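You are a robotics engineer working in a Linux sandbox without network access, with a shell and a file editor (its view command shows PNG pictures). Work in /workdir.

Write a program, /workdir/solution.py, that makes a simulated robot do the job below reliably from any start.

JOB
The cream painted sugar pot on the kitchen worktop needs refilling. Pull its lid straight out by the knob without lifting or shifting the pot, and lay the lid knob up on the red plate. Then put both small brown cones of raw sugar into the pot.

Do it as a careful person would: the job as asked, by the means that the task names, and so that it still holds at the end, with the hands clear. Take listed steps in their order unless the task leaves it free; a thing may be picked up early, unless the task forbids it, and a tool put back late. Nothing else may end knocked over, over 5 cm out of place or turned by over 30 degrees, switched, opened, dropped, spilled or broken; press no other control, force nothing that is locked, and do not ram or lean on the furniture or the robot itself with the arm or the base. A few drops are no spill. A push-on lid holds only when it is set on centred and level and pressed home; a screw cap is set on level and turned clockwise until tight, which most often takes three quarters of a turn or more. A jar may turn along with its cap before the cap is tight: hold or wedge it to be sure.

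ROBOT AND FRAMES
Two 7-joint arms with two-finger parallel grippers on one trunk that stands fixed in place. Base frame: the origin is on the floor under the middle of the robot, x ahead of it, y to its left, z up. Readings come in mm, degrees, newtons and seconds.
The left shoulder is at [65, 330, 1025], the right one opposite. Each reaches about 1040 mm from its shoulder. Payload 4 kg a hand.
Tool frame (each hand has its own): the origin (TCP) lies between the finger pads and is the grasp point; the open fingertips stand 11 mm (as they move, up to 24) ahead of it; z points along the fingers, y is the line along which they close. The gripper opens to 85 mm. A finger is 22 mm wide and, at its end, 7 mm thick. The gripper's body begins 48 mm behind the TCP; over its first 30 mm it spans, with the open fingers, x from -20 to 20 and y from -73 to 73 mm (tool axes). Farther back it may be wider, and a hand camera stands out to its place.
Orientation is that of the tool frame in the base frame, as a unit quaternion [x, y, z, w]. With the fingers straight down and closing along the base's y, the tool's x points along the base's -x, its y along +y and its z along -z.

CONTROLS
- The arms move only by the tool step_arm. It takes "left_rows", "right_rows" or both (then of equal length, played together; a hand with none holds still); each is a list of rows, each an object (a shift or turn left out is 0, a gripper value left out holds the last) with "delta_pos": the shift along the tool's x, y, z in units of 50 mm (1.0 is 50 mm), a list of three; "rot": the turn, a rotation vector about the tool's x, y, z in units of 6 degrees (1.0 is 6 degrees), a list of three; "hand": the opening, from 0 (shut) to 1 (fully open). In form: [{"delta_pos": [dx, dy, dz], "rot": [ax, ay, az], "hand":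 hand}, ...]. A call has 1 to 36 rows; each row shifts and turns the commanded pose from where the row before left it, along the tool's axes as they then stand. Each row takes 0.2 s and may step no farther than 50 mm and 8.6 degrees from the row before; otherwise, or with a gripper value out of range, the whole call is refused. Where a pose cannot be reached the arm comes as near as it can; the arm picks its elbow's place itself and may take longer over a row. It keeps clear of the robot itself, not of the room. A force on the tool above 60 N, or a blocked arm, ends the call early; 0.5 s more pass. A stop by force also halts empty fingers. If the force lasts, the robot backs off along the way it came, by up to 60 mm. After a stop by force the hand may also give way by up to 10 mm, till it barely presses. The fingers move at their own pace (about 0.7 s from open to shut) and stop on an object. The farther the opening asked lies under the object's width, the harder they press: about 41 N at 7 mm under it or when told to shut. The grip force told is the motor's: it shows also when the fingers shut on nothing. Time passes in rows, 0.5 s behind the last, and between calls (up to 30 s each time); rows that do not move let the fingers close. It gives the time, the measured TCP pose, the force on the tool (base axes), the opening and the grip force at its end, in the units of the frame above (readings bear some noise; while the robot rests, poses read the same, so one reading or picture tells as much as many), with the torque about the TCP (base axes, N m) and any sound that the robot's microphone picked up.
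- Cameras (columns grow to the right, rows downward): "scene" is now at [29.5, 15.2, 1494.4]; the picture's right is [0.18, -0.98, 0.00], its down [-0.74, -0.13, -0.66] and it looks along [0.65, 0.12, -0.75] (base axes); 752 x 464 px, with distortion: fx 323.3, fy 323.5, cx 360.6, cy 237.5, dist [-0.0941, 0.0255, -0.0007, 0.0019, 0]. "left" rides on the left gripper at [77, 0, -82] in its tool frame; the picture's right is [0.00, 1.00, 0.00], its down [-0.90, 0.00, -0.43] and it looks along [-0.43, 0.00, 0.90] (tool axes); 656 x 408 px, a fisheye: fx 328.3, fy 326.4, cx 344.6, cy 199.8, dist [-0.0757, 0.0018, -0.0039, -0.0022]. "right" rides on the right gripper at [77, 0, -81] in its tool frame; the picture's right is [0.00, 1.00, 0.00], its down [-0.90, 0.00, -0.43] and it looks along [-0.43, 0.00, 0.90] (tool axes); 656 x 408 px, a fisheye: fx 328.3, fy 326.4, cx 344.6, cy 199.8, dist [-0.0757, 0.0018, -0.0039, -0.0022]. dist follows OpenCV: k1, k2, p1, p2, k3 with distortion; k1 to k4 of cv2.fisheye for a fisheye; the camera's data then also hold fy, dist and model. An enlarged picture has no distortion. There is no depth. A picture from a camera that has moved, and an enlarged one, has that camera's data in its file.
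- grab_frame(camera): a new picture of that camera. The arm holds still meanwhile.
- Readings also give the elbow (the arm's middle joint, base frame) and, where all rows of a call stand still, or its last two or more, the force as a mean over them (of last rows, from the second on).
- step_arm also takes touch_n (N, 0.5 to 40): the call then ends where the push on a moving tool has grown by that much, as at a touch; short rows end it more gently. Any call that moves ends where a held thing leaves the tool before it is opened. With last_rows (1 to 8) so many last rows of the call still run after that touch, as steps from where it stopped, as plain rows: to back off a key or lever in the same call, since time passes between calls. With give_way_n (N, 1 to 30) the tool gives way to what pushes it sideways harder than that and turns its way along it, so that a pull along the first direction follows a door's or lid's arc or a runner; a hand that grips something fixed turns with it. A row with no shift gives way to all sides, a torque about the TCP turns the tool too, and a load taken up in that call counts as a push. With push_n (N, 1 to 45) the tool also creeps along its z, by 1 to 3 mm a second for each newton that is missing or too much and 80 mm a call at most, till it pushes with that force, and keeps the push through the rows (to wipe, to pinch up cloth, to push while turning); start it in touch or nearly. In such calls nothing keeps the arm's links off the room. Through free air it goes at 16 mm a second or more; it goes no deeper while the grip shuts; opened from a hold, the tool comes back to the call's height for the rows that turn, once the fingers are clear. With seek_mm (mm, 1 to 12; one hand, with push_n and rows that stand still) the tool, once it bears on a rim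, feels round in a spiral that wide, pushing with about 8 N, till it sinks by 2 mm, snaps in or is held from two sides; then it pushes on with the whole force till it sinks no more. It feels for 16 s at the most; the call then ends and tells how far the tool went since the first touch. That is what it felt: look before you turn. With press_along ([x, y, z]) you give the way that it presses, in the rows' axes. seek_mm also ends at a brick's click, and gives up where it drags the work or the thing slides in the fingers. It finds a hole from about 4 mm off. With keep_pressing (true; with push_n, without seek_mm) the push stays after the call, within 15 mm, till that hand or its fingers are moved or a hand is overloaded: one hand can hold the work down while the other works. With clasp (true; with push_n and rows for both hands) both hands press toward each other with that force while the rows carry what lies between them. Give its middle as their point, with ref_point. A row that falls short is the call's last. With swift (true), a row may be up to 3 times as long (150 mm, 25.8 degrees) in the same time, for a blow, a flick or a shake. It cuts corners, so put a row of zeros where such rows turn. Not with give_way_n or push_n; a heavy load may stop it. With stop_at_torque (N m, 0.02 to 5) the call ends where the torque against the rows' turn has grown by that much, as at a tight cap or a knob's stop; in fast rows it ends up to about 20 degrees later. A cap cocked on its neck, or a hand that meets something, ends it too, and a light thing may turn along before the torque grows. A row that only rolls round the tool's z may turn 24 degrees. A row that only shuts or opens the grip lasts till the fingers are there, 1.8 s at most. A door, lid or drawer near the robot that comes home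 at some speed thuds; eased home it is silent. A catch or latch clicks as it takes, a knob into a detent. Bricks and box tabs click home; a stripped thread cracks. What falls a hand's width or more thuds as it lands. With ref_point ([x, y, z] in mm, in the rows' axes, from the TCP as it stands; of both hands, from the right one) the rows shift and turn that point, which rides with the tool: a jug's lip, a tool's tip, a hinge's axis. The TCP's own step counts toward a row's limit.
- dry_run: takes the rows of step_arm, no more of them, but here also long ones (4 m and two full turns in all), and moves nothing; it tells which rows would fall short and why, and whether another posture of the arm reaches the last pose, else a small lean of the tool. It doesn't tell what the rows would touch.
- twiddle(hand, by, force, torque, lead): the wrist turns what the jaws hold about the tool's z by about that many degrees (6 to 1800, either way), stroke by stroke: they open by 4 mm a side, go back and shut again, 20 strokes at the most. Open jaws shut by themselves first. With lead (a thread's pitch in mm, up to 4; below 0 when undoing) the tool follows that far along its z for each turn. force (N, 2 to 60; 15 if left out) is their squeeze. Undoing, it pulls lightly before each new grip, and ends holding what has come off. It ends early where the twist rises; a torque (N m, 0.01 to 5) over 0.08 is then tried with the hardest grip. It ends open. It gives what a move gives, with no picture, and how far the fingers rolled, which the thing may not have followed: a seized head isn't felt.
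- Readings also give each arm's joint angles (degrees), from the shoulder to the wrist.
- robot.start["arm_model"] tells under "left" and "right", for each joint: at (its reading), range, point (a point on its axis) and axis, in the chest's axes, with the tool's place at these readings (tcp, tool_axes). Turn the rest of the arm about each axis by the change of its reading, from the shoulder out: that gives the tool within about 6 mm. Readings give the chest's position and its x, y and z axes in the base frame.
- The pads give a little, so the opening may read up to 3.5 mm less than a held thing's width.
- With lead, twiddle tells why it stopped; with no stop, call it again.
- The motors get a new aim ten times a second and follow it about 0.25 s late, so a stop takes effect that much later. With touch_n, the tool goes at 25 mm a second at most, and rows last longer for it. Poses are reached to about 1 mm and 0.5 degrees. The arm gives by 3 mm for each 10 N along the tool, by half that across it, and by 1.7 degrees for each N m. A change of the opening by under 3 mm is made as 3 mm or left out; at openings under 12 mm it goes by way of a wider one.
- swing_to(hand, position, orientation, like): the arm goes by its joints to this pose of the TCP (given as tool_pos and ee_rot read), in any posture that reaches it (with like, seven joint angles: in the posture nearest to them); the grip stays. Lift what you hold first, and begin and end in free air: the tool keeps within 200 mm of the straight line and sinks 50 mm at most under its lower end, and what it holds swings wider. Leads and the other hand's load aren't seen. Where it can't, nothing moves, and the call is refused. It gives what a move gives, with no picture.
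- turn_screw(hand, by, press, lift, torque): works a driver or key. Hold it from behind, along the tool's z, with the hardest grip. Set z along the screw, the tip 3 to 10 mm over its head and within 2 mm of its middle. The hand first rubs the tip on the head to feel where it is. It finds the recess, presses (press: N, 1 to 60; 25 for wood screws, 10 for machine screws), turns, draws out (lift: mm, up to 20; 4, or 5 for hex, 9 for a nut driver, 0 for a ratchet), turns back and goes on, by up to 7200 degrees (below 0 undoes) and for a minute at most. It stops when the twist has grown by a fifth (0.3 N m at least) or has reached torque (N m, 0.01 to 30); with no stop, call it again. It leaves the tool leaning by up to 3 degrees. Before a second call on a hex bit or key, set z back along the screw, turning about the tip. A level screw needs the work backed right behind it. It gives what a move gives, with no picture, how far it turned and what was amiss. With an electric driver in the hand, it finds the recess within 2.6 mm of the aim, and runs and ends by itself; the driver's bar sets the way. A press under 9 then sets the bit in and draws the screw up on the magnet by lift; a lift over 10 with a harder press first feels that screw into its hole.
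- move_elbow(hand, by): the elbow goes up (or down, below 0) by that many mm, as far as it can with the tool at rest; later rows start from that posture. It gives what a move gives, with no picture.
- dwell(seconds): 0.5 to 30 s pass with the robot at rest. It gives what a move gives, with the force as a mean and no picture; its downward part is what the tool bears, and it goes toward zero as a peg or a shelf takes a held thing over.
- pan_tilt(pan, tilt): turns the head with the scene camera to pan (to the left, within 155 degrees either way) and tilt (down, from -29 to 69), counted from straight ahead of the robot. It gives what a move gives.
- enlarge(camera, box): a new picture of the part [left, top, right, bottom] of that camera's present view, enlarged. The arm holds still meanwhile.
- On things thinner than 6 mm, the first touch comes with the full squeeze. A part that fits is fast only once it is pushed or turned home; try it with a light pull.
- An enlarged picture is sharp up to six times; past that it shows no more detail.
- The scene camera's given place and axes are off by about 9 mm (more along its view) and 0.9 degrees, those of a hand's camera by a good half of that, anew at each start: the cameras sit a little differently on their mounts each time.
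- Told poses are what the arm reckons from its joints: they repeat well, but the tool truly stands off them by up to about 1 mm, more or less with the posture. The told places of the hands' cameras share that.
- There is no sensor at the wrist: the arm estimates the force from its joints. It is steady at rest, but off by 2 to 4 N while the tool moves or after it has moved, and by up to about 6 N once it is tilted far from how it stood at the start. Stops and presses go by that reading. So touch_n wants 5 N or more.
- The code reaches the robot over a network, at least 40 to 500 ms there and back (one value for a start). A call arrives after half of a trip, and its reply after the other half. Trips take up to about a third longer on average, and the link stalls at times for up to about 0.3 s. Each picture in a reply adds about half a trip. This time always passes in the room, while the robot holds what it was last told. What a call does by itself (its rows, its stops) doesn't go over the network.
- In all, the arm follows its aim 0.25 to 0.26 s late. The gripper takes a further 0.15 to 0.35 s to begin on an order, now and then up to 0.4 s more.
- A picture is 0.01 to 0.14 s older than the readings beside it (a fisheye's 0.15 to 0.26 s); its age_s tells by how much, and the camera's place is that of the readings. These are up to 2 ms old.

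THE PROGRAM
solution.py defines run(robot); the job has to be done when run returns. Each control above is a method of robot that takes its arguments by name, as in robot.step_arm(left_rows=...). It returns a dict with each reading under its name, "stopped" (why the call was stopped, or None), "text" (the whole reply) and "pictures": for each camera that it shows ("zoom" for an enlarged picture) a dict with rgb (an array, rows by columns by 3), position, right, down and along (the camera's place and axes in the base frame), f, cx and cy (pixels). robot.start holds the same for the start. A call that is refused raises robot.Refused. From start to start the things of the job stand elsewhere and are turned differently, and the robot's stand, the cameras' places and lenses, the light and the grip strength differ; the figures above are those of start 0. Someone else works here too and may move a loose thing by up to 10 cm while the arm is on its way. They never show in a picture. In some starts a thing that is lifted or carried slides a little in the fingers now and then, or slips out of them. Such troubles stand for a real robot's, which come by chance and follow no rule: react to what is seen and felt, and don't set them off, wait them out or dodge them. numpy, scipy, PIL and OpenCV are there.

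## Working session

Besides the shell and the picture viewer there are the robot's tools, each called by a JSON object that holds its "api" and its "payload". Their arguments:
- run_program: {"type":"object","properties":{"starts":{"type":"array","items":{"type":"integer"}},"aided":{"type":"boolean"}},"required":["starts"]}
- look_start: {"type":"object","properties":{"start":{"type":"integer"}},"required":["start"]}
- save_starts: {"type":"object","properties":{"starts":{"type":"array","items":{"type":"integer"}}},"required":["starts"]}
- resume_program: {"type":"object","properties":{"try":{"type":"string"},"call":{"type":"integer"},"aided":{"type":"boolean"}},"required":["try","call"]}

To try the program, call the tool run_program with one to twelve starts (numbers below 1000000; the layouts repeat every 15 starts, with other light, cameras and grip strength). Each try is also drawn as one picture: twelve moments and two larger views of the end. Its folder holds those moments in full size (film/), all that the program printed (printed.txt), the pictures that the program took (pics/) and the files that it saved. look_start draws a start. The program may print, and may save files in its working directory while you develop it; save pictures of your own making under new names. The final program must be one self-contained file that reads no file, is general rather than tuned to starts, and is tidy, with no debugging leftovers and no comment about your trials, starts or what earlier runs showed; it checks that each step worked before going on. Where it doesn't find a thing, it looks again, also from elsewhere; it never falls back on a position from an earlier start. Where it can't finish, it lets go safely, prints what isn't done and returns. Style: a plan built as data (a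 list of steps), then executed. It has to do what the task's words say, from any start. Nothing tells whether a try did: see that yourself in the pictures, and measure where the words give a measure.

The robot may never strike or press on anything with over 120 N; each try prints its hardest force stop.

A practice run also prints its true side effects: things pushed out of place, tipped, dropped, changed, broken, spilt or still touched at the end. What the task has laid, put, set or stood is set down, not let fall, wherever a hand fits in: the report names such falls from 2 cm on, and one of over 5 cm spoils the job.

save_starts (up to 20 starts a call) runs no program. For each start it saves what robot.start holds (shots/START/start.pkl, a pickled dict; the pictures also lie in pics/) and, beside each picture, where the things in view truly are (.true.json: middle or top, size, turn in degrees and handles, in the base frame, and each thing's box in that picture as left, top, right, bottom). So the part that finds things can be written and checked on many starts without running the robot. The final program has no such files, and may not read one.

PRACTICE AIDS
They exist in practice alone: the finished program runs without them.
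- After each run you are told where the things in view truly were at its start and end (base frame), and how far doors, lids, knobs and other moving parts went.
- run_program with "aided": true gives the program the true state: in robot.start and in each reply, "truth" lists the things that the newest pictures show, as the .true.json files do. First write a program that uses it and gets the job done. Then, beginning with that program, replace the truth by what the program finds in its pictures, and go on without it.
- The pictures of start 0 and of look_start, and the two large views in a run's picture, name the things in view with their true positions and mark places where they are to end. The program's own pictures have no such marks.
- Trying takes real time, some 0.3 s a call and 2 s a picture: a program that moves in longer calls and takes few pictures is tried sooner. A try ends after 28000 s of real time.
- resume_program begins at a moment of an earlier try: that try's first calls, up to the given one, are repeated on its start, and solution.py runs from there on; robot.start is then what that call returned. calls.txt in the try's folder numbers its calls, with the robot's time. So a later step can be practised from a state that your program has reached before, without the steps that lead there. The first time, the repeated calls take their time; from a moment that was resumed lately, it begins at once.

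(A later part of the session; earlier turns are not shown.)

```bash
cd /workdir/dev; cat p2_do.py | head -520
```

```text
# ---------------------------------------------------------------- moving

Pose = namedtuple('Pose', 'pos rot')
# An upright cylinder that the hand keeps away from.
Obstacle = namedtuple('Obstacle', 'centre radius top')


class Trouble(Exception):
    """An action did not work."""


class NoRoom(Trouble):
    """The hand cannot get at a thing."""


class Slipped(Trouble):
    """The held thing has left the fingers."""


class Lost(Trouble):
    """A thing is not to be seen from anywhere."""


def leaning(azimuth, lean):
    """Fingers down and tipped by lean toward azimuth, with the camera on that side."""
    return Rotation.from_euler('ZYZ', [azimuth, 180 - lean, 180], degrees=True)


def squared(azimuth, lean, jaws):
    """Fingers down and tipped by lean toward azimuth, closing as nearly along jaws as that allows."""
    z = leaning(azimuth, lean).apply(UP)
    y = unit(jaws - (jaws @ z) * z)
    return Rotation.from_matrix(np.c_[np.cross(y, z), y, z])


def tips_at(point, rot):
    return Pose(point - rot.apply([0, 0, TIP]), rot)


def backed(pose, by):
    return Pose(pose.pos - pose.rot.apply([0, 0, by]), pose.rot)


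def raised(pose, by):
    return Pose(pose.pos + by * UP, pose.rot)


def alike(a, b):
    return np.linalg.norm(a.pos - b.pos) < 25 and (a.rot.inv() * b.rot).magnitude() < 0.3


def between(start, end, step, turn):
    """Evenly spaced poses after start up to end, no more than step and turn apart."""
    shift, twist = end.pos - start.pos, (start.rot.inv() * end.rot).as_rotvec()
    count = max(1, math.ceil(np.linalg.norm(shift) / step), math.ceil(math.degrees(np.linalg.norm(twist)) / turn))
    return [Pose(start.pos + shift * share, start.rot * Rotation.from_rotvec(twist * share))
            for share in np.arange(1, count + 1) / count]


def trace(start, stops, step, turn=6):
    poses = [start]
    for stop in stops:
        poses += between(poses[-1], stop, step, turn)
    return poses


def hand_hull(opening):
    """Points all over fingers, gripper body, camera and wrist in the tool frame."""
    half = opening / 2
    fingers = [(11, half + 7, 23), (11, half + 10, 11), (11, half + 14, 0), (14, half + 31, -26)]
    body = [(14, 68, -48), (14, 68, -66), (14, 68, -85), (40, 30, -110), (36, 32, -130), (33, 33, -150),
            (33, 33, -175), (33, 33, -200), (38, 38, -225), (40, 40, -250), (40, 40, -275), (40, 40, -300)]
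    camera = [(62, 17, -84), (95, 17, -72), (105, 17, -105), (88, 47, -150), (-60, 17, -115)]
    points = [(x * side, y * across, z) for x, y, z in fingers for side, across in lattice([-1, 1], [-1, 1])]
    across = np.linspace(-1, 1, 7)
    points += [(x * side, y * share, z) for x, y, z in body for side, share in lattice([-1, 1], across)]
    return np.array(points + [(x, y * share, z) for x, y, z in camera for share in across])


def gaps(poses, hull, obstacles):
    """For each obstacle, how near the hull comes to it in any of the poses."""
    points = np.concatenate([pose.pos + pose.rot.apply(hull) for pose in poses])
    return np.array([np.maximum(np.hypot(*(points[:, :2] - centre[:2]).T) - radius, points[:, 2] - top).min()
                     for centre, radius, top in obstacles])


def exits(pose, other):
    """Ways up from a pose toward another: none, straight up with or without turning, or backward."""
    yield []
    for height in (WORKTOP + 110, WORKTOP + 165):
        rise = height - pose.pos[2]
        if rise > 10:
            yield from ([Pose(pose.pos + rise * UP, other.rot)], [raised(pose, rise)], [backed(pose, 1.1 * rise)])


def ways(start, goal):
    """Lists of poses to pass between start and goal, the plainest first."""
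    ends = [(out, into) for out in exits(start, goal) for into in exits(goal, start)]
    ends.sort(key=lambda end: len(end[0] + end[1]))
    yield from (out + into for out, into in ends)
    middle = at((start.pos + goal.pos) / 2, WORKTOP + 165)
    for detour, angle in lattice([60, 120], np.arange(0, 360, 45)):
        for (out, into), rot in itertools.product(ends[:13], (start.rot, goal.rot)):
            yield out + [Pose(middle + detour * heading(angle), rot)] + into


class Arm:
    """One arm with its gripper and its hand camera."""

    def __init__(self, robot, side):
        self.robot, self.side, self.shoulder = robot, side, SHOULDERS[side]
        self.mount = CAMERA
        self.holding = False
        self.read(robot.start)
        fingers = self.pose.pos + self.pose.rot.apply(lattice([14], np.r_[-64:-49, 50:65], np.arange(-50, -33)))
        self.gains = white_balance(Picture(robot.start['pictures'][side]).colours(fingers), FINGER_TINT)

    def read(self, reply):
        self.pose = Pose(np.array(reply[self.side + '_tool_pos'], float),
                         Rotation.from_quat(reply[self.side + '_ee_rot']))
        self.width, self.joints = reply[self.side + '_width'], reply[self.side + '_joint angles']

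    def play(self, rows, **options):
        """Play rows; tell whether a touch ended them, and raise Trouble at any other stop."""
        for first in range(0, len(rows), 36):
            reply = self.robot.step_arm(**{self.side + '_rows': rows[first:first + 36]}, **options)
            self.read(reply)
            stopped = reply['stopped']
            if self.holding and (self.width < 4 or 'left the tool' in (stopped or '')):
                self.release(20)
                raise Slipped('it slipped out of the fingers')
            if stopped and 'as much as was asked' in stopped:
                return True
            if stopped:
                raise Trouble(stopped)
        return False

    def rows(self, stops, step, turn=6):
        """The rows that lead through the stops, and one more in which the arm comes to rest."""
        poses = trace(self.pose, stops, step, turn)
        return [{'delta_pos': (a.rot.inv().apply(b.pos - a.pos) / 50).tolist(),
                 'rot': ((a.rot.inv() * b.rot).as_rotvec(degrees=True) / 6).tolist()}
                for a, b in zip(poses, poses[1:] + poses[-1:])]

    def reaches(self, stops):
        return 'fall short' not in self.robot.dry_run(**{self.side + '_rows': self.rows(stops, 50, 10)})['text']

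    def move(self, *stops, step=30, opening=None, **options):
        rows = self.rows(stops, step)
        if opening is not None:
            rows[0]['hand'] = opening / FULL
        touched = self.play(rows, **options)
        if not touched and np.linalg.norm(self.pose.pos - stops[-1].pos) > 12:
            raise Trouble('the arm fell short of its aim')

    def ease(self, goal, slack):
        """Creep toward goal until within slack of it or held up by something; tell whether it got there."""
        for _ in range(4):
            before = self.pose.pos
            self.move(goal, step=4, touch_n=5)
            if np.linalg.norm(self.pose.pos - goal.pos) <= slack:
                return True
            if np.linalg.norm(self.pose.pos - before) < 2.5:
                break
        return False

    def swing(self, goal):
        """Go to a pose in free air, in a posture with the elbow up and the rolling joints far from their ends."""
        outward = bearing(goal.pos - self.shoulder) * (1 if self.side == 'left' else -1)
        reply = self.robot.swing_to(hand=self.side, position=goal.pos.tolist(), orientation=goal.rot.as_quat().tolist(),
                                    like=[0, -20, outward / 2, 100, 0, 60, 0])
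        self.read(reply)
        if reply['stopped']:
            raise Trouble(reply['stopped'])

    def grip(self, least, most):
        self.play([{'hand': 0.0}])
        if not least <= self.width <= most:
            self.release(AJAR)
            raise Trouble('the fingers did not get a proper hold')
        self.holding = True

    def release(self, opening):
        self.holding = False
        self.play([{'hand': opening / FULL}])

    def park(self):
        self.move(Pose(np.array([320.0, self.shoulder[1] * 0.9, max(self.pose.pos[2], WORKTOP + 290)]), self.pose.rot))

    def eye(self):
        return self.pose.pos + self.pose.rot.apply(self.mount)

    def look(self):
        return Picture(self.robot.grab_frame(camera=self.side)['pictures'][self.side], self.gains, self.eye())

    def close_up(self, picture, centre, reach):
        """An enlargement of what lies within reach of centre in the present picture, or None if out of view."""
        pixels = picture.project(centre + reach * np.array([heading(angle) for angle in range(0, 360, 30)]))
        size = picture.rgb.shape[1::-1]
        low, high = np.clip(pixels.min(0), 0, size), np.clip(pixels.max(0), 0, size)
        if (high - low).min() < 50:
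            return None
        data = self.robot.enlarge(camera=self.side, box=[int(v) for v in (*low, *high)])['pictures']['zoom']
        shrink = max(1.0, 0.5 * data['f'] / np.linalg.norm(centre - self.eye()))
        return Picture(data, self.gains, self.eye(), shrink)

    def strain(self, pose):
        """By how much a pose overstretches or cramps the arm, or takes the wrist too near the wall cabinet."""
        wrist = pose.pos + pose.rot.apply(WRIST)
        reach = np.linalg.norm(wrist - self.shoulder)
        return np.interp(reach, [0, 300, 710, 725, 1000], [150, 0, 0, 15, 4000]) + max(0, wrist[2] - HEADROOM)


# ---------------------------------------------------------------- the job

def knob_up(lid):
    return lid[5] > 0.5


def lid_grip(lid, azimuth, lean):
    """The tool pose that pinches the knob of a lid in the given pose."""
    tilt = Rotation.from_rotvec(unit(np.cross(UP, lid[3:])) * math.acos(min(1.0, lid[5])))
    height = 25.4 + 11 * math.sin(math.radians(max(lean, 35)))
    return tips_at(lid[:3] + tilt.apply(height * UP + 6 * heading(azimuth)), tilt * leaning(azimuth, lean))


def rim_grip(lid, azimuth, lean, side):
    """The tool pose that pinches an overturned lid by its rim, with the knob on that side of the tool's y."""
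    axis, rot = lid[3:], squared(azimuth, lean, side * lid[3:])
    fingers = rot.apply(UP)
    return tips_at(lid[:3] + 29 * unit((fingers @ axis) * axis - fingers) + 5 * axis, rot)


def cone_grip(cone, azimuth, lean, quarters):
    """The tool pose that pinches a cone; on a lying one the jaws stand that many quarter turns off its axis."""
    rot = leaning(azimuth, lean)
    if cone[5] > 0.7:
        return tips_at(cone[:3] + 1.5 * UP, rot)
    if cone[5] < -0.7:
        return tips_at(cone[:3] + 18 * UP + rot.apply([0, 0, 15]), rot)
    rot = squared(azimuth, lean, heading(bearing(cone[3:]) + 90 * quarters))
    x, y, z = rot.as_matrix()[2]
    depth = max(0.0, 11.3 - 11 * abs(x) - 30 * abs(y))
    return tips_at(cone[:3] + rot.apply([0, 0, depth / -z]), rot)


class Job:
    """What is known of the things, and the actions of the plan."""

    def __init__(self, robot):
        self.robot = robot
        self.arms = {side: Arm(robot, side) for side in SHOULDERS}
        self.arm = None
        self.pot = self.plate = self.lid = None
        self.clutter = []
        self.cones = []         # matches of the cones known to be on the worktop
        self.visits = []        # places at which a cone has been sought from close by
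        self.botched = []       # tool poses at which a pinch has failed
        self.cones_left = 2
        self.sugar_seen = 0     # brown area in the pot's mouth at the last look
        self.load = None        # hull of the held thing in the tool frame
        self.taken_at = None    # tool pose at which it was taken
        self.grip_lean = None

    # ------------------------------------------------------------ places and ways

    def centre(self):
        return np.mean([place for place in (self.pot, self.plate) if place is not None], axis=0)

    def ground(self, point):
        return WORKTOP + 6 if apart(point, self.plate) < 75 else WORKTOP

    def pieces(self):
        """The middles of the pieces in which the worktop is searched, the one before the pot first."""
        azimuth = bearing(self.pot - self.arm.shoulder)
        return [self.pot - near * heading(azimuth) + aside * heading(azimuth + 90)
                for aside in (0, 200, -200) for near in (170, 370, -30)]

    def obstacles(self, but=()):
        things = {'clutter': self.clutter, 'cones': [Obstacle(pose, 19, pose[2] + 18) for pose, _ in self.cones]}
        if self.pot is not None:
            things['pot'] = [Obstacle(self.pot, 52, WORKTOP + 65), Obstacle(self.pot, 45, RIM)]
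        if self.plate is not None:
            things['plate'] = [Obstacle(self.plate, 100, WORKTOP + 17)]
        if self.lid is not None and not self.arm.holding:
            rim = self.lid[2] + 14 + 26 * math.hypot(self.lid[3], self.lid[4])
            things['lid'] = [Obstacle(self.lid, 45, rim), Obstacle(self.lid, 25, self.lid[2] + 40)]
        return [obstacle for name, group in things.items() if name not in but for obstacle in group]

    def hull(self):
        return np.r_[hand_hull(self.arm.width), self.load] if self.arm.holding else hand_hull(AJAR)

    def choose(self, point, pose_for, leans, but=(), kinds=(0,), cost=lambda pose: 0, run_up=45):
        """The (azimuth, lean, kind) with which pose_for gives the roomiest and easiest pose near point."""
        ahead, hull, obstacles = bearing(point[:3] - self.arm.shoulder), hand_hull(AJAR), self.obstacles(but)
        options = []
        for turn, lean, kind in lattice(np.arange(-90, 91, 10), leans, kinds):
            pose = pose_for(ahead + turn, lean, kind)
            way_in = [backed(pose, run_up), backed(pose, run_up / 2), pose]
            room, strain = gaps(way_in, hull, obstacles).min(initial=99), max(map(self.arm.strain, way_in))
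            effort = 0.3 * abs(turn) + abs(lean - leans[0]) + cost(pose)
            effort += 5 * strain + 2 * max(0, 25 - room) + 10 * max(0, 6 - room)
            effort += 50 * sum(alike(pose, other) for other in self.botched)
            if room > -6 and effort < 600:
                options.append((effort, (ahead + turn, lean, kind), way_in))
        if not options:
            raise NoRoom('there is no room for the hand')
        options.sort(key=lambda option: option[0])
        refused = []
        for _, way, way_in in options:
            if len(refused) < 6 and not any(alike(way_in[-1], other) for other in refused):
                if self.arm.reaches(way_in):
                    return way
                refused.append(way_in[-1])
        return options[0][1]

    def travel(self, goal, preferred=(), opening=None):
        """Go to goal by the first way that keeps well clear of the things, else by the one with the most room."""
        start, hull, obstacles = self.arm.pose, self.hull(), self.obstacles()
        wanted = np.minimum(15, gaps([start, goal], hull, obstacles) - 2)
        strain = max(20, self.arm.strain(start), self.arm.strain(goal))
        best, least_lack = None, math.inf
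        for way in itertools.chain(preferred, ways(start, goal)):
            if all(self.arm.strain(pose) <= strain for pose in way):
                room = gaps(trace(start, [*way, goal], 10), hull, obstacles)
                lack = (wanted - room).max(initial=0)
                if lack < least_lack and all(room > np.minimum(wanted - 2, 4)):
                    best, least_lack = way, lack
                if least_lack == 0:
                    break
        if best is None:
            raise Trouble('there is no clear way for the hand')
        self.arm.move(*best, goal, step=20 if self.arm.holding else 30, opening=opening)

    def viewpoint(self, aside, tip_down=0):
        """A pose high before the worktop from which the hand camera overlooks it."""
        azimuth, far = bearing(self.centre() - self.arm.shoulder), apart(self.centre(), self.arm.shoulder)
        out = max(far - 290, 290)
        rot = leaning(azimuth, np.clip(25.5 + math.degrees(math.atan2(far - 150 - out, 390)), 22, 45) - tip_down)
        eye = at(self.arm.shoulder + out * heading(azimuth) + aside * heading(azimuth + 90), WORKTOP + 390)
        return Pose(eye - rot.apply(CAMERA), rot)

    def viewpoints(self):
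        """Take the hand to one overlooking pose after another, and give the picture from each."""
        for aside, tip_down in ((70, 0), (-70, 0), (0, 15), (170, 0), (-170, 0)):
            self.travel(self.viewpoint(aside, tip_down), opening=None if self.arm.holding else FULL)
            yield self.arm.look()

    def unwind(self):
        """Give the arm its easy posture back where the shoulder's joints have drifted toward their ends."""
        if self.arm is not None and max(abs(self.arm.joints[0]), abs(self.arm.joints[2])) > 105:
            self.travel(self.viewpoint(0), opening=FULL)
            self.arm.swing(self.viewpoint(0))

    def hover(self, point, behind, height, leans, aside=0):
        """Take the hand to a pose behind and above point, from which its camera looks down on it."""
        def pose_for(azimuth, lean, _):
            place = at(point, height) - behind * heading(azimuth) + aside * heading(azimuth + 90)
            return Pose(place, leaning(azimuth, lean))
        self.travel(pose_for(*self.choose(point, pose_for, leans, ['lid', 'pot'], run_up=10)), opening=AJAR)
        return self.arm.look()

    def relocate(self, shape, place):
        """Where a thing that stood at place is now: seen from here, else from the overlooking poses."""
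        found = find([self.arm.look()], shape, place, 130)
        if found is not None:
            return found
        for picture in self.viewpoints():
            found = find([picture], shape, place, 250)
            if found is not None:
                return found
        raise Trouble('the pot or the plate is out of sight')

    # ------------------------------------------------------------ finding the work

    def find_work(self):
        """Find pot or plate with the head camera, and pick the arm on that side."""
        pan, tilt = self.robot.start['head pan, tilt']
        scene = self.robot.start['pictures']['scene']
        gains = white_balance(Picture(scene).smooth, ROOM_TINT)
        for turn in (0, 40, -40, 80, -80, None):
            pictures, ahead = [Picture(scene, gains)], np.array([400.0, 0, 0])
            self.pot, self.plate = find(pictures, SHUT_POT, ahead, 1000), find(pictures, PLATE, ahead, 1000)
            if self.pot is not None or self.plate is not None:
                break
            if turn is None:
                raise Trouble('neither pot nor plate is in sight')
            for arm in self.arms.values():
                arm.park()
            self.robot.pan_tilt(pan=pan + turn, tilt=tilt)
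            scene = self.robot.grab_frame(camera='scene')['pictures']['scene']
        arm, spare = sorted(self.arms.values(), key=lambda arm: apart(arm.shoulder, self.centre()))
        spare.park()
        self.arm = arm
        arm.swing(self.viewpoint(70))

    def survey(self):
        """Place the hand camera by the fingers in its pictures, then find pot, plate and the tall things."""
        shots = []
        for picture in self.viewpoints():
            shots.append((picture, self.arm.pose))
            mount = camera_mount([(picture, pose.rot) for picture, pose in shots]) if len(shots) > 1 else None
            if mount is None:
                continue
            self.arm.mount = mount
            for picture, pose in shots:
                picture.eye = pose.pos + pose.rot.apply(mount)
            pictures = [picture for picture, _ in shots]
            pot, plate = (find(pictures, shape, self.centre(), 400) for shape in (SHUT_POT, PLATE))
            if pot is None or plate is None:
                continue
            self.pot, self.plate, self.lid = pot, plate, np.r_[pot + 92 * UP, UP]
            tall = [(find(pictures, shape, pot, 500), radius, WORKTOP + height)
                    for shape, radius, height in ((TUB, 79, 162), (BOTTLE, 52, 275))]
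            self.clutter = [Obstacle(*thing) for thing in tall if thing[0] is not None]
            self.arm.gains *= white_balance(picture.colours(patch(self.pieces()[0])), WORKTOP_TINT)
            return
        raise Trouble('pot and plate were not both found')

    # ------------------------------------------------------------ taking hold

    def pinch(self, pose, thing, shape, widths):
        """Close in on a thing from just above it and grip it."""
        self.botched.append(pose)
        if not self.arm.ease(pose, 3):
            raise Trouble('the fingers met something on the way down')
        self.arm.grip(*widths)
        self.botched.pop()
        rims, _ = spokes(thing[None], self.arm.eye(), 12)
        points = np.concatenate([thing[:3] + h * thing[3:] + r * rims[0] for r, h, _ in shape.profile])
        self.load, self.taken_at = pose.rot.inv().apply(points - pose.pos), pose

    def lift(self, by):
        """Lift the held thing straight up, or slantwise where that would graze its neighbour."""
        start, hull, obstacles = raised(self.arm.pose, by), self.hull(), self.obstacles()
        shifts = [0 * UP] + [aside * heading(angle) for aside, angle in lattice([10, 20], np.arange(0, 360, 45))]
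        goals = [Pose(start.pos + shift, start.rot) for shift in shifts]
        self.arm.move(max(goals, key=lambda goal: gaps([goal], hull, obstacles).min(initial=5)), step=6)

    def let_go(self):
        """Set down whatever is held, where it was taken, and draw the hand back from the things."""
        if self.arm is None:
            return
        if self.arm.holding:
            self.travel(raised(self.taken_at, 25))
            self.arm.ease(Pose(at(self.taken_at.pos, WORKTOP + TIP), self.taken_at.rot), 1)
            self.arm.release(AJAR)
        if self.arm.pose.pos[2] < WORKTOP + 145 and self.arm.reaches([backed(self.arm.pose, 45)]):
            self.arm.move(backed(self.arm.pose, 45), step=12)

    # ------------------------------------------------------------ the lid

    def match_lid(self, pictures, centre, reach):
        """The lid's pose in the pictures, or None; a level lid is fitted at the height of what bears it."""
        lid = find_lid(pictures, centre, reach, [self.pot] + [thing.centre for thing in self.clutter])
        if lid is None or slant(lid) > 4:
            return lid
        off_centre = apart(lid, self.plate)
        support = RIM if lid[2] > WORKTOP + 50 else WORKTOP + (6 if off_centre < 55 else 17 if off_centre < 115 else 0)
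        return refine(pictures, LID, np.r_[pictures[0].in_line(lid, support), UP]).pose

    def spot_lid(self):
        """Look for the lid all over the worktop, in pairs of overlooking pictures."""
        before = None
        for picture in self.viewpoints():
            lid = None if before is None else self.match_lid([before, picture], at(self.centre(), RIM), 380)
            if lid is not None:
                return lid
            before = picture
        raise Lost('the lid is nowhere to be seen')

    def see_lid(self):
        """Find the lid from close by, from two sides unless it lies level, and from farther off if it is gone."""
        for _ in range(5):
            level = slant(self.lid) < 4
            height = max(self.lid[2] + 78, WORKTOP + (150 if level else 165))
            asides = (0,) if level else (50, -50)
            pictures = [self.hover(self.lid, 65, height, (32, 36, 40), aside) for aside in asides]
            lid = self.match_lid(pictures, self.lid[:3], 140)
            moved = math.inf if lid is None else apart(lid, self.lid)
            self.lid = self.spot_lid() if lid is None else lid
            if moved < 30 and (slant(lid) < 4 or not level):
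                return pictures[-1]
        raise Trouble('the lid does not stay in its place')

    def tip_lid(self):
        """Push an overturned lid over its knob, so that its raised edge comes to the near side."""
        origin, axis = self.lid[:3], self.lid[3:]
        ahead = unit(at(axis, 0) + 0.1 * unit(at(origin - self.arm.shoulder, 0)))
        pivot = origin + 40 * axis - 8.85 * unit(np.cross(np.cross(axis, ahead + UP), axis))

        def stroke(azimuth, lean, _):
            rot = squared(azimuth, lean, np.cross(ahead, UP))
            return [tips_at(pivot + along * ahead + up * UP, rot) for along, up in ((-18, 70), (46, 47), (66, 30))]
        way = self.choose(origin, lambda *way: stroke(*way)[-1], (32, 26, 38), ['lid', 'plate'],
                          cost=lambda pose: 150 * (0.6 - pose.rot.apply(UP) @ ahead))
        start, *ends = stroke(*way)
        self.travel(backed(start, 25), opening=30)
        for pose in (start, *ends):
            if not self.arm.ease(pose, 3):
                break
        self.lid = np.r_[origin + 58 * ahead, axis * [-1, -1, 1]]
        self.arm.move(backed(self.arm.pose, 70), step=12)

    def turn_lid(self):
        """Take an overturned lid by its raised rim, roll it over and lay it in the plate, far edge first."""
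        lid, hull = self.lid, hand_hull(AJAR)

        def awkward(pose):
            camera, _, fingers = pose.rot.as_matrix().T
            misfit = abs(fingers @ lid[3:])
            if misfit > 0.36 or (pose.pos + pose.rot.apply(hull))[:, 2].min() < WORKTOP + 20:
                return math.inf
            return 150 * misfit + 30 * (1 - camera @ leaning(bearing(lid[:3] - self.arm.shoulder), 45).apply([1, 0, 0]))
        way = self.choose(lid, lambda *way: rim_grip(lid, *way), (44, 28, 36, 52, 60), ['lid'], (1, -1), awkward)
        pose, side = rim_grip(lid, *way), way[2]
        self.travel(backed(pose, 45), [[raised(backed(pose, 45), 70)]], opening=AJAR)
        self.pinch(pose, lid, LID, (7, 26))
```

```bash
cd /workdir/dev; cat p2_do.py | tail -n +520; cat p3_dbg.py; cat x6.py; cat x7.py
```

```text
        self.pinch(pose, lid, LID, (7, 26))
        self.lift(35)

        def laying(azimuth, lean, _):
            rot = squared(azimuth, lean, side * UP)
            far_edge = self.plate + 6 * UP + 44 * heading(azimuth)
            return tips_at(far_edge + rot.apply([0, 5 * side, -74]), rot)
        ahead = bearing(self.plate - self.arm.shoulder)
        upright = tips_at(self.plate + 125 * UP - 30 * heading(ahead), leaning(ahead, 42))
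        self.travel(upright, [[Pose(at(self.arm.pose.pos, upright.pos[2]), pose.rot)]])
        rest = laying(*self.choose(self.plate, laying, (52, 47), ['plate']))
        self.travel(raised(rest, 22), [[raised(rest, 55)]])
        self.arm.ease(raised(rest, -12), 1)
        self.arm.release(AJAR)
        self.lid = np.r_[self.plate + 6 * UP, UP]
        self.arm.move(backed(self.arm.pose, 35), step=5)
        self.arm.move(raised(backed(self.arm.pose, 10), 70))

    def right_lid(self):
        """Bring a lid that has fallen on its head knob up again."""
        for _ in range(6):
            if knob_up(self.lid):
                return
            try:
                self.turn_lid()
            except NoRoom:
                if self.arm.holding:
                    raise
                self.tip_lid()
            self.see_lid()
        raise Trouble('the lid still lies on its head')

    def take_lid(self):
        if self.lid[2] > WORKTOP + 80 and apart(self.lid, self.pot) > 25:
            self.pot = at(self.lid, WORKTOP)
        seated = self.lid[2] > WORKTOP + 60
        but = ['lid', 'pot' if seated else 'plate']
        azimuth, lean, _ = self.choose(self.lid, lambda a, l, _: lid_grip(self.lid, a, l), (31, 35, 39, 44, 49), but)
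        self.travel(backed(lid_grip(self.lid, azimuth, lean), 28))
        lid = self.match_lid([self.arm.look()], self.lid[:3], 14)
        if lid is None or apart(lid, self.lid) > 5:
            raise Trouble('the lid has moved')
        self.lid, self.grip_lean = lid, lean
        self.pinch(lid_grip(lid, azimuth, lean), lid, LID, (18, 26))
        if seated:
            self.arm.move(raised(self.arm.pose, 26), step=6)
        else:
            self.lift(26)

    def lay_lid(self):
        def resting():
            lid = np.r_[self.plate + 6 * UP, UP]
            way = self.choose(lid, lambda a, l, _: lid_grip(lid, a, l), (self.grip_lean,), ['plate'])
            return lid_grip(lid, *way[:2])
        try:
            for _ in range(3):
                start, above = self.arm.pose, raised(resting(), 30)
                clear = Pose(start.pos + 110 * unit(at(above.pos - start.pos, 0)), above.rot)
                self.travel(above, [[clear]] if start.pos[2] > WORKTOP + 120 else [])
                plate = self.relocate(PLATE, self.plate)
                moved, self.plate = apart(plate, self.plate), plate
                if moved < 8 and self.arm.pose.pos[2] < above.pos[2] + 10:
                    break
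            else:
                raise Trouble('the plate does not stay in its place')
            rest = resting()
            self.arm.move(raised(rest, 18), step=8)
            self.arm.ease(raised(rest, -6), 10)
        except Slipped:
            below = self.arm.pose.pos
            self.lid = np.r_[at(below, RIM if apart(below, self.pot) < 45 else self.ground(below)), UP]
            raise
        if self.arm.pose.pos[2] > rest.pos[2] + 14:
            raise Trouble('the lid met something above the plate')
        self.arm.release(AJAR)
        self.lid = np.r_[self.plate + 6 * UP, UP]
        self.arm.move(backed(self.arm.pose, 35), step=10)

    def lid_is_laid(self):
        plate = find([self.see_lid()], PLATE, self.plate, 130)
        self.plate = self.plate if plate is None else plate
        level = slant(self.lid) < 8 and self.lid[2] < WORKTOP + 20
        return plate is not None and level and apart(self.lid, plate) < 25

    def check_lid(self):
        if not self.lid_is_laid():
            raise Trouble('the lid does not lie level in the plate')

    def keep_lid(self):
        if not self.lid_is_laid():
            self.right_lid()
            self.take_lid()
            self.lay_lid()
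            self.check_lid()

    # ------------------------------------------------------------ the cones

    def scan(self, picture, centre, reach):
        """The cones that lie free within reach of centre, from an enlargement of the present picture."""
        near = self.arm.close_up(picture, at(centre, WORKTOP + 18), reach + 28)
        if near is None:
            return []

        def free(cone):
            return (min(apart(cone, self.pot), apart(near.in_line(cone, RIM), self.pot)) > 40
                    and apart(cone, self.arm.shoulder) < apart(self.pot, self.arm.shoulder) + 120
                    and all(apart(cone, thing.centre) > 0.7 * thing.radius for thing in self.clutter))
        return [match for match in find_cones(near, centre, reach, self.ground(centre)) if free(match.pose)]

    def visited(self, cone):
        return sum(apart(cone.pose, place) < 30 for place in self.visits)

    def doubt(self, cone):
        return max(0, 0.42 - cone.score + 0.04 * self.visited(cone))

    def look_for_cones(self):
        """Search the worktop piece by piece until the cones that are still out are known."""
        def all_known():
            return sum(self.doubt(cone) == 0 for cone in self.cones) >= self.cones_left
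        if all_known():
            return
        for picture in self.viewpoints():
            for piece in self.pieces():
                if picture.sample(picture.mask(OCHRE), picture.project(patch(piece))).mean() > 0.1:
                    self.cones = best_apart(self.cones + self.scan(picture, piece, 142), CONE)
                if all_known():
                    return
        if not self.cones:
            raise Lost('no cone is in sight')

    def cone_pinch(self, cone):
        """The tool pose at which to pinch a cone."""
        if abs(cone[5]) > 0.7:
            return cone_grip(cone, *self.choose(cone, lambda *way: cone_grip(cone, *way), (25, 18, 12, 6, 32, 38, 45)))

        def awkward(pose):
            camera, jaws, _ = pose.rot.as_matrix().T
            twist = 1 - unit(at(camera, 0)) @ unit(at(cone[:3] - self.arm.shoulder, 0))
            return 30 * twist + 25 * abs(jaws @ cone[3:]) + 250 * abs(jaws[2])
        way = self.choose(cone, lambda *way: cone_grip(cone, *way), (15, 8, 0, 22, 30, 38), (), range(4), awkward)
        return cone_grip(cone, *way)

    def take_cone(self):
        """Look at a cone from above, then again from just behind the pinch, and take it."""
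        self.cones.sort(key=lambda cone: (self.doubt(cone), apart(cone.pose, self.pot)))
        expected = self.cones.pop(0)
        aside = (0, 45, -45)[self.visited(expected) % 3]
        self.visits.append(expected.pose)
        seen = self.scan(self.hover(expected.pose, 65, WORKTOP + 150, (25, 30, 35), aside), expected.pose, 125)
        if not seen:
            raise Trouble('the cone is not where it was')
        cone = min(seen, key=lambda match: (self.doubt(match) > 0, apart(match.pose, expected.pose))).pose
        self.cones = [other for other in best_apart(self.cones + seen, CONE) if apart(other.pose, cone) > 24]
        for _ in range(3):
            pose = self.cone_pinch(cone)
            endwise = abs(pose.rot.apply([0, 1, 0]) @ cone[3:]) > 0.7
            self.travel(backed(pose, 45), opening=AJAR + 7 * endwise)
            seen = self.scan(self.arm.look(), cone, 20)
            behind_pot = apart(cone, self.pot) < 85
            if not seen and not behind_pot:
                break
            before, cone = cone, seen[0].pose if seen else cone
            if apart(cone, before) < 4 and cone[3:] @ before[3:] > 0.97:
                self.pinch(Pose(pose.pos + cone[:3] - before[:3], pose.rot), cone, CONE, (20, 40))
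                self.lift(18)
                return
        raise Trouble('the cone has moved')

    def carry_cone(self):
        """Carry the cone low to the pot, lift it over the rim and lower it into the neck."""
        def entry(azimuth, lean, _=0):
            return Pose(self.pot + 87 * UP, leaning(azimuth, lean))
        for _ in range(3):
            azimuth, lean, _ = self.choose(self.pot, entry, (25, 30, 35), ['pot'])
            start, rot = self.arm.pose.pos, leaning(azimuth, lean)
            above = Pose(at(self.pot - 24 * heading(azimuth), WORKTOP + 150), rot)
            outward = unit(at(start - self.pot, 0))
            foot = at(self.pot + min(115, apart(start, self.pot)) * outward, start[2] + 5)
            low = [[Pose(foot, turned), Pose(at(crest, above.pos[2]), turned)]
                   for turned in (rot, self.arm.pose.rot) for crest in (self.pot + 70 * outward, foot)]
            self.travel(above, low if start[2] < WORKTOP + 100 else [])
            pot = self.relocate(OPEN_POT, self.pot)
            moved, self.pot = apart(pot, self.pot), pot
            if moved < 6 and np.linalg.norm(self.arm.pose.pos - above.pos) < 15:
                break
        else:
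            raise Trouble('the pot does not stay in its place')
        neck = entry(azimuth, lean)
        self.arm.move(backed(neck, 55), step=12)
        self.arm.ease(backed(neck, 30), 3)
        if not self.arm.ease(backed(neck, 1.5 * max(0, self.arm.width - 28) - 1), 16):
            self.arm.move(backed(neck, 70), step=10)
            raise Trouble('the cone did not go into the pot')

    def put_cone(self):
        try:
            self.carry_cone()
            self.arm.release(self.arm.width + 4.5)
        except Slipped:
            if self.arm.pose.pos[2] < RIM - 20:
                raise

    def check_pot(self):
        """Draw the fingers out of the pot and see that it holds more sugar than before."""
        self.arm.move(backed(self.arm.pose, max(1, WORKTOP + 135 - self.arm.pose.pos[2])), step=10)
        picture = self.hover(self.pot, 50, WORKTOP + 152, (25, 30, 35))
        pot = find([picture], OPEN_POT, self.pot, 130)
        if pot is None:
            raise Trouble('the pot is out of sight')
        self.pot = pot
        area = sugar_area(self.arm.close_up(picture, pot + 90 * UP, 50), pot)
        if area < self.sugar_seen + 60:
            raise Trouble('no new cone shows in the pot')
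        self.sugar_seen, self.cones_left = area, self.cones_left - 1

    def withdraw(self):
        if self.arm is not None:
            self.let_go()
            self.travel(self.viewpoint(0), opening=FULL)


# ---------------------------------------------------------------- the plan

# A step's actions run in order; after trouble the hand lets go safely and the step begins anew.
Step = namedtuple('Step', 'name actions tries')
LID_ACTIONS = [Job.see_lid, Job.unwind, Job.right_lid, Job.take_lid, Job.lay_lid, Job.check_lid]
CONE_ACTIONS = [Job.look_for_cones, Job.unwind, Job.take_cone, Job.put_cone, Job.check_pot]
RECOVERY = [Job.let_go, Job.unwind]
PLAN = [
    Step('find the pot and the plate', [Job.find_work, Job.survey], 2),
    Step('lay the lid on the plate', LID_ACTIONS, 8),
    Step('put the first cone into the pot', CONE_ACTIONS, 10),
    Step('put the second cone into the pot', CONE_ACTIONS, 10),
    Step('see that the lid still lies on the plate', [Job.keep_lid], 3),
    Step('take the hand clear', [Job.withdraw], 2),
]


def attempt(job, name, actions):
    """Run actions in order; give the trouble that ended them, or None."""
    try:
        for action in actions:
            action(job)
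    except (Trouble, job.robot.Refused) as trouble:
        print(f'{name}: {trouble}')
        return trouble
    return None


def carry_out(job, step):
    """Try a step until it works, its tries are spent or its thing has twice been sought in vain."""
    troubles = []
    while len(troubles) < step.tries and sum(isinstance(trouble, Lost) for trouble in troubles) < 2:
        troubles.append(attempt(job, step.name, RECOVERY + step.actions if troubles else step.actions))
        if troubles[-1] is None:
            return True
    return False


def run(robot):
    job = Job(robot)
    for index, step in enumerate(PLAN):
        if not carry_out(job, step):
            attempt(job, 'take the hand clear', [Job.withdraw])
            print('Not done:', '; '.join(step.name for step in PLAN[index:]))
            return
    print('Done: the lid lies on the plate and both cones are in the pot.')


import builtins, pickle, time, traceback
_log = open('log.txt', 'w'); _keep = []
np.set_printoptions(precision=1, suppress=True, linewidth=200)
def log(*a): builtins.print(*a, file=_log, flush=True)
def print(*a): log('PRINT', *a); builtins.print(*a)
_truth = {}
class _Proxy:
    def __init__(s, r): s._r = r; s.start = r.start; s.Refused = r.Refused
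    def __getattr__(s, n):
        f = getattr(s._r, n)
        def g(**kw):
            r = f(**kw)
            if 'left_tool_pos' in r:
                log('  ', n, len(kw.get('left_rows', [])), 't', r['t'], 'pos', r['left_tool_pos'], 'F', r['left_force'], 'w', r['left_width'], 'g', r['left_grip_force'], 'J', [round(v) for v in r['left_joint angles']], r['stopped'] or '')
            elif n == 'dry_run':
                if 'fall short' in r['text']: log('   dry', r['text'][25:140])
            else:
                T = [(t['name'].split()[-1], t['centre'], t.get('tilt')) for t in r.get('truth', []) if 'sugar' in t['name'] or 'plate' in t['name']]
                log('  ', n, len(_keep), kw.get('box', ''), T if n == 'grab_frame' else '')
                r = dict(r); r['eye'] = _job[0].arm.eye() if _job and _job[0].arm else None; _keep.append(r)
            return r
        return g
_job = []
def _wrap(name):
    f = globals()[name]
    def g(*a, **k):
        t = time.process_time(); r = f(*a, **k)
        log('    ', name, '->', [np.r_[m.pose, 100 * m.score] for m in r] if name == 'find_cones' else r, '%.1fs' % (time.process_time() - t)); return r
    globals()[name] = g
for _n in ('find', 'find_cones', 'find_lid', 'sugar_area', 'camera_mount'): _wrap(_n)
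_ba = best_apart
def best_apart(m, s):
    if s in (LID, UPSET_LID) and m: log('       scores', ' '.join('%.2f%s' % (x.score, '' if x.pose[5] > .7 else 'L') for x in sorted(m, key=lambda x: -x.score)))
    return _ba(m, s)
_ch = Job.choose
def _choose(self, *a, **k):
    r = _ch(self, *a, **k); log('     choose', np.array(r) - [bearing(a[0] - self.arm.shoulder), 0, 0] if len(a[0]) == 3 else np.array(r) - [bearing(a[0][:3] - self.arm.shoulder), 0, 0]); return r
Job.choose = _choose
def _act(name):
    f = getattr(Job, name)
    def g(self):
        if name == 'turn_lid': log('ACT lid w %.0f tilt %.0f' % ((bearing(self.lid[3:]) - bearing(self.lid[:3] - self.arm.shoulder) + 180) % 360 - 180, math.degrees(math.acos(self.lid[5]))))
        else: log('ACT', name)
        return f(self)
    setattr(Job, name, g)
for _n in ('turn_lid', 'tip_lid'): _act(_n)
_at = attempt
def attempt(job, name, actions):
    _job[:] = [job]
    def w(f):
        def g(j): log('==', f.__name__); return f(j)
        return g
    return _at(job, name, [w(f) for f in actions])
_run = run
def run(robot):
    t = time.process_time()
    try: _run(_Proxy(robot))
    except Exception: log(traceback.format_exc()); raise
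    finally: log('CPU', time.process_time() - t); pickle.dump([robot.start] + _keep, open('keep2.pkl', 'wb'))

_rng = np.random.default_rng()
def _state(job, tag):
    job.travel(job.viewpoint(0), opening=FULL)
    r = job.robot.grab_frame(camera='left')
    log(tag, [(t['name'].split()[-1], [int(v) for v in t['centre']], t.get('tilt')) for t in r['truth'] if 'sugar' in t['name'] or 'plate' in t['name']])
def _drop(job):
    arm = job.arm
    azimuth = bearing(job.pot - arm.shoulder)
    start, rot = arm.pose.pos, leaning(azimuth, 25)
    above = Pose(at(job.pot - 24 * heading(azimuth), WORKTOP + 150), rot)
    outward = unit(at(start - job.pot, 0))
    foot = Pose(at(job.pot + min(115, apart(start, job.pot)) * outward, start[2] + 5), rot)
    job.travel(foot)
    rows = arm.rows([Pose(at(job.pot + 70 * outward, above.pos[2]), rot), above], 20)
    n = int(_rng.choice([1, 2, 3, 3, 4, 4]))
    rows = rows[:n + 3]
    rows[n]['hand'] = 40 / 85
    arm.holding = False
    arm.play(rows)
    arm.move(backed(arm.pose, 40))
    try: job.check_pot(); log('PRINT fell into the pot')
    except Trouble: pass
    _state(job, 'DROP %d' % n)
def _if(f):
    def g(job):
        if job.cones_left: f(job)
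    g.__name__ = f.__name__
    return g
CONE_ACTIONS[:] = [_if(f) for f in CONE_ACTIONS]
_cycle = Step('cycle', [_if(Job.look_for_cones), Job.unwind, _if(Job.take_cone), _if(_drop)], 6)
PLAN = PLAN[:2] + [_cycle] * 3 + [PLAN[2]] + [_cycle] * 2 + PLAN[3:] + [Step('end', [lambda job: _state(job, 'END')], 1)]

def _post(job):
    arm = job.arm
    for like in ([0, 10, 0, 100, 0, 50, 0], [80, -35, 60, 100, 30, 60, 0]):
        rng = np.random.default_rng(1)
        def reset():
            goal = job.viewpoint(0); turn = -bearing(goal.pos - arm.shoulder)
            r = job.robot.swing_to(hand='left', position=goal.pos.tolist(), orientation=goal.rot.as_quat().tolist(), like=[like[0] + turn] + like[1:]); arm.read(r)
            log('PRINT reset', [round(v) for v in r['left_joint angles']], r['left_elbow'])
        reset(); bad = 0
        az = bearing(job.pot - arm.shoulder)
        for k in range(14):
            p = at(job.pot - rng.uniform(120, 260) * heading(az) + rng.uniform(-110, 30) * heading(az + 90), WORKTOP + 75)
            a = az + rng.uniform(-60, 60)
            pose = tips_at(p, squared(a, rng.choice([8, 15, 22, 30]), heading(a + 90 + rng.uniform(-40, 40))))
            try:
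                job.hover(p, 65, WORKTOP + 150, (25, 30, 35))
                job.travel(pose)
                r = job.robot.dwell(seconds=.5)
                log('PRINT', k, [round(v) for v in r['left_joint angles']], [round(v) for v in r['left_elbow']])
                job.travel(Pose(at(job.pot - 40 * heading(az), WORKTOP + 180), leaning(az, 30)))
                if k % 2: job.travel(job.viewpoint(70))
            except Trouble as t:
                log('PRINT', k, t); bad += 1
                try: job.travel(job.viewpoint(0))
                except Trouble: pass
                reset()
        job.travel(job.viewpoint(0))
PLAN = PLAN[:1] + [Step('x', [_post], 1)]
```

```bash
cd /workdir/dev; cat sm.py lg.py v2.py; python3 sm.py 033; ls /workdir; ls /workdir/* | tail -30
```

```text
import sys,glob,re
for d in sorted(glob.glob('/workdir/runs/'+sys.argv[1]+'_*')):
    print(d.split('/')[-1])
    L=open(d+'/log.txt').read().splitlines()
    for i,l in enumerate(L):
        if l.startswith(('DROP','END')):
            T=eval(l[l.index('['):]); print('  ',l[:l.index('[')],' '.join('%s%s%s'%(n,c[:2] if n not in ('lid','sugar') else c,'/%d'%t if t else '') for n,c,t in sorted(T,key=lambda t:t[0])).replace(', ',','))
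        elif l.startswith(('PRINT','Trace','   dry','CPU')) and 'Done' not in l: print('     ',i,l[:110])
        elif l.startswith('ACT'): print('     ',i,l)
import sys,re,ast
# compact log: lg.py run [from] [to]
L=open('/workdir/runs/'+sys.argv[1]+'/log.txt').read().splitlines()
a=int(sys.argv[2]) if len(sys.argv)>2 else 0; b=int(sys.argv[3]) if len(sys.argv)>3 else len(L)
prev=set()
for i,l in enumerate(L[:b]):
    if 'grab_frame' in l and '[' in l:
        T=[(n,tuple(int(v) for v in c),t) for n,c,t in ast.literal_eval(l[l.index('['):])]
        l=l[:l.index('[')]+' '.join('%s%s%s'%(n,list(c),'/%s'%t if t else '') for n,c,t in T if (n,c,t) not in prev); prev|=set(T)
    l=re.sub(r' J \[.*?\]','',l); l=re.sub(r'\s+',' ',l).replace('array','').replace('step_arm','sa').replace('the force on the tool changed by as much as was asked','TOUCH').replace('(left hand)','')
    if i>=a: print(i,l[:150])
import sys,pickle,numpy as np,cv2
# v2.py run:idx ... -> montage
ims=[]
for a in sys.argv[1:]:
    r,i=a.split(':'); K=pickle.load(open('/workdir/runs/%s/keep2.pkl'%r,'rb')); p=K[int(i)+1]['pictures']; p=list(p.values())[0]
    im=cv2.resize(p['rgb'],(656,408)); ims.append(im)
while len(ims)%2: ims.append(ims[0]*0)
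cv2.imwrite('/tmp/v.png',np.vstack([np.hstack(ims[i:i+2]) for i in range(0,len(ims),2)])[...,::-1])
033_start234
      66 PRINT cycle: the cone has moved
   DROP 2  lid[745,180,936] plate[745,182] pot[781,452] sugar[665,307,928] sugar[667,463,928]
   DROP 2  lid[745,180,936] plate[745,182] pot[781,452] sugar[665,307,928] sugar[687,449,928]
   DROP 3  lid[745,180,936] plate[745,182] pot[781,452] sugar[665,307,928] sugar[660,421,928]
   DROP 3  lid[745,180,936] plate[745,182] pot[781,452] sugar[688,388,928] sugar[781,447,932]
   DROP 3  lid[745,180,936] plate[745,182] pot[781,452] sugar[616,399,924]/99 sugar[781,447,932]
   END  lid[745,180,936] plate[745,182] pot[780,452] sugar[784,465,935]/13 sugar[776,437,932]
      324 CPU 31.383819396
033_start239
      66 PRINT cycle: the cone has moved
   DROP 1  lid[726,174,936] plate[726,174] pot[733,351] sugar[593,271,928] sugar[719,421,928]
   DROP 1  lid[726,174,936] plate[726,174] pot[732,350] sugar[593,271,928] sugar[755,432,928]
      166 PRINT cycle: the fingers met something on the way down
      195 PRINT cycle: the fingers met something on the way down
      226 PRINT cycle: it slipped out of the fingers
      253 PRINT cycle: the fingers met something on the way down
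   DROP 3  lid[726,174,936] plate[726,174] pot[716,341] sugar[593,271,928] sugar[822,408,928]
      331 PRINT put the first cone into the pot: no new cone shows in the pot
      426 PRINT put the first cone into the pot: no new cone shows in the pot
      602 PRINT cycle: the cone is not where it was
      679 PRINT cycle: the cone is not where it was
      756 PRINT cycle: the cone is not where it was
      835 PRINT cycle: the cone is not where it was
      914 PRINT cycle: the cone is not where it was
      993 PRINT cycle: the cone is not where it was
      996 PRINT Not done: cycle; cycle; put the second cone into the pot; see that the lid still lies on the plate; take
      997 CPU 275.89714560799996
033_start243
      66 PRINT cycle: the cone has moved
   DROP 3  lid[775,170,936] plate[775,168] pot[738,420] sugar[644,370,928] sugar[479,424,928]
   DROP 3  lid[775,170,936] plate[775,168] pot[738,420] sugar[575,344,924]/99 sugar[479,424,928]
   DROP 3  lid[775,170,936] plate[775,168] pot[738,420] sugar[628,401,924]/99 sugar[479,424,928]
   DROP 4  lid[775,170,936] plate[775,168] pot[738,420] sugar[738,422,928]/99 sugar[647,418,928]
   DROP 2  lid[775,170,936] plate[775,168] pot[738,420] sugar[738,422,928]/99 sugar[636,408,928]
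   END  lid[775,170,936] plate[775,168] pot[738,420] sugar[727,432,928]/99 sugar[759,415,939]/51
      332 CPU 38.980240858
033_start244
      66 PRINT cycle: the cone has moved
   DROP 3  lid[762,210,936] plate[761,209] pot[768,386] sugar[668,306,924]/99 sugar[557,395,928]
   DROP 2  lid[763,210,936] plate[761,209] pot[768,386] sugar[702,205,930]/99 sugar[557,395,928]
      160 PRINT cycle: there is no room for the hand
      183 PRINT cycle: there is no room for the hand
      208 PRINT cycle: there is no room for the hand
      233 PRINT cycle: there is no room for the hand
      258 PRINT cycle: there is no room for the hand
   DROP 4  lid[763,210,936] plate[761,209] pot[768,386] sugar[702,205,930]/99 sugar[580,407,924]/99
      522 PRINT cycle: there is no room for the hand
      595 PRINT cycle: the cone is not where it was
      668 PRINT cycle: there is no room for the hand
      745 PRINT cycle: there is no room for the hand
      822 PRINT cycle: the cone is not where it was
      897 PRINT cycle: the cone is not where it was
      900 PRINT Not done: cycle; cycle; put the second cone into the pot; see that the lid still lies on the plate; take
      901 CPU 251.377721064
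033_start248
      33 PRINT lay the lid on the plate: it slipped out of the fingers
   DROP 3  lid[742,192,936] plate[742,190] pot[749,367] sugar[535,260,928] sugar[671,405,924]/99
   DROP 1  lid[742,192,936] plate[742,190] pot[749,367] sugar[535,260,928] sugar[651,392,924]/99
   DROP 4  lid[742,192,936] plate[742,190] pot[749,367] sugar[535,260,928] sugar[671,375,924]/99
      236 PRINT cycle: it slipped out of the fingers
   DROP 1  lid[742,192,936] plate[742,190] pot[749,367] sugar[667,337,928]/180 sugar[748,366,928]/99
   DROP 3  lid[742,191,936] plate[742,188] pot[749,367] sugar[705,328,924]/99 sugar[748,366,928]/99
   END  lid[742,191,936] plate[742,188] pot[749,368] sugar[757,377,929]/103 sugar[746,351,928]/99
      359 CPU 37.798317944999994
033_start250
   DROP 4  lid[788,206,936] plate[788,206] pot[875,400] sugar[516,424,928] sugar[739,368,924]/99
   DROP 4  lid[788,206,936] plate[788,206] pot[876,400] sugar[516,424,928] sugar[813,398,924]/99
   DROP 4  lid[788,206,936] plate[788,206] pot[876,400] sugar[516,424,928] sugar[806,409,924]/99
   DROP 4  lid[788,206,936] plate[788,206] pot[876,400] sugar[697,406,924]/99 sugar[892,400,928]/99
   DROP 4  lid[788,206,936] plate[788,206] pot[876,400] sugar[785,400,928]/180 sugar[892,400,928]/99
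   END  lid[788,206,936] plate[788,206] pot[876,401] sugar[870,422,935]/143 sugar[894,400,928]/99
      305 CPU 33.604974393
033_start251
      66 PRINT cycle: the cone has moved
   DROP 4  lid[785,247,936] plate[786,246] pot[753,445] sugar[587,441,928] sugar[643,458,924]/99
   DROP 1  lid[785,247,936] plate[786,246] pot[753,445] sugar[587,441,928] sugar[685,556,924]/99
      169 PRINT cycle: the fingers did not get a proper hold
   DROP 4  lid[785,247,936] plate[786,246] pot[753,444] sugar[587,441,928] sugar[725,508,924]/99
   DROP 3  lid[785,247,936] plate[786,246] pot[753,444] sugar[647,426,928] sugar[745,441,928]/99
   DROP 1  lid[785,247,936] plate[786,246] pot[753,444] sugar[632,423,928] sugar[745,441,928]/99
   END  lid[785,247,936] plate[786,246] pot[753,444] sugar[779,449,944]/43 sugar[743,442,928]/99
      369 CPU 40.722812366
033_start252
   DROP 1  lid[735,198,936] plate[735,197] pot[775,393] sugar[654,419,928] sugar[551,313,928]
   DROP 1  lid[735,198,936] plate[735,197] pot[775,393] sugar[661,401,928] sugar[551,313,928]
      134 PRINT cycle: the cone has moved
   DROP 1  lid[735,198,936] plate[735,197] pot[775,393] sugar[743,451,928] sugar[551,313,928]
      208 PRINT put the first cone into the pot: no new cone shows in the pot
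      271 PRINT cycle: it slipped out of the fingers
   DROP 4  lid[735,198,936] plate[735,197] pot[775,393] sugar[787,395,932] sugar[699,317,924]/99
   DROP 4  lid[735,198,936] plate[736,196] pot[775,393] sugar[787,395,932] sugar[646,322,924]/99
   END  lid[735,198,936] plate[736,196] pot[775,394] sugar[790,393,932] sugar[761,380,932]/180
      389 CPU 39.846692736
dev
pics
runs
shots
solution.py
start0
75
76
77
78
79
8
80
81
82
83
84
85
86
87
88
89
9
90
91
92
93
94
95
96
97
98
99

/workdir/start0:
pics
```

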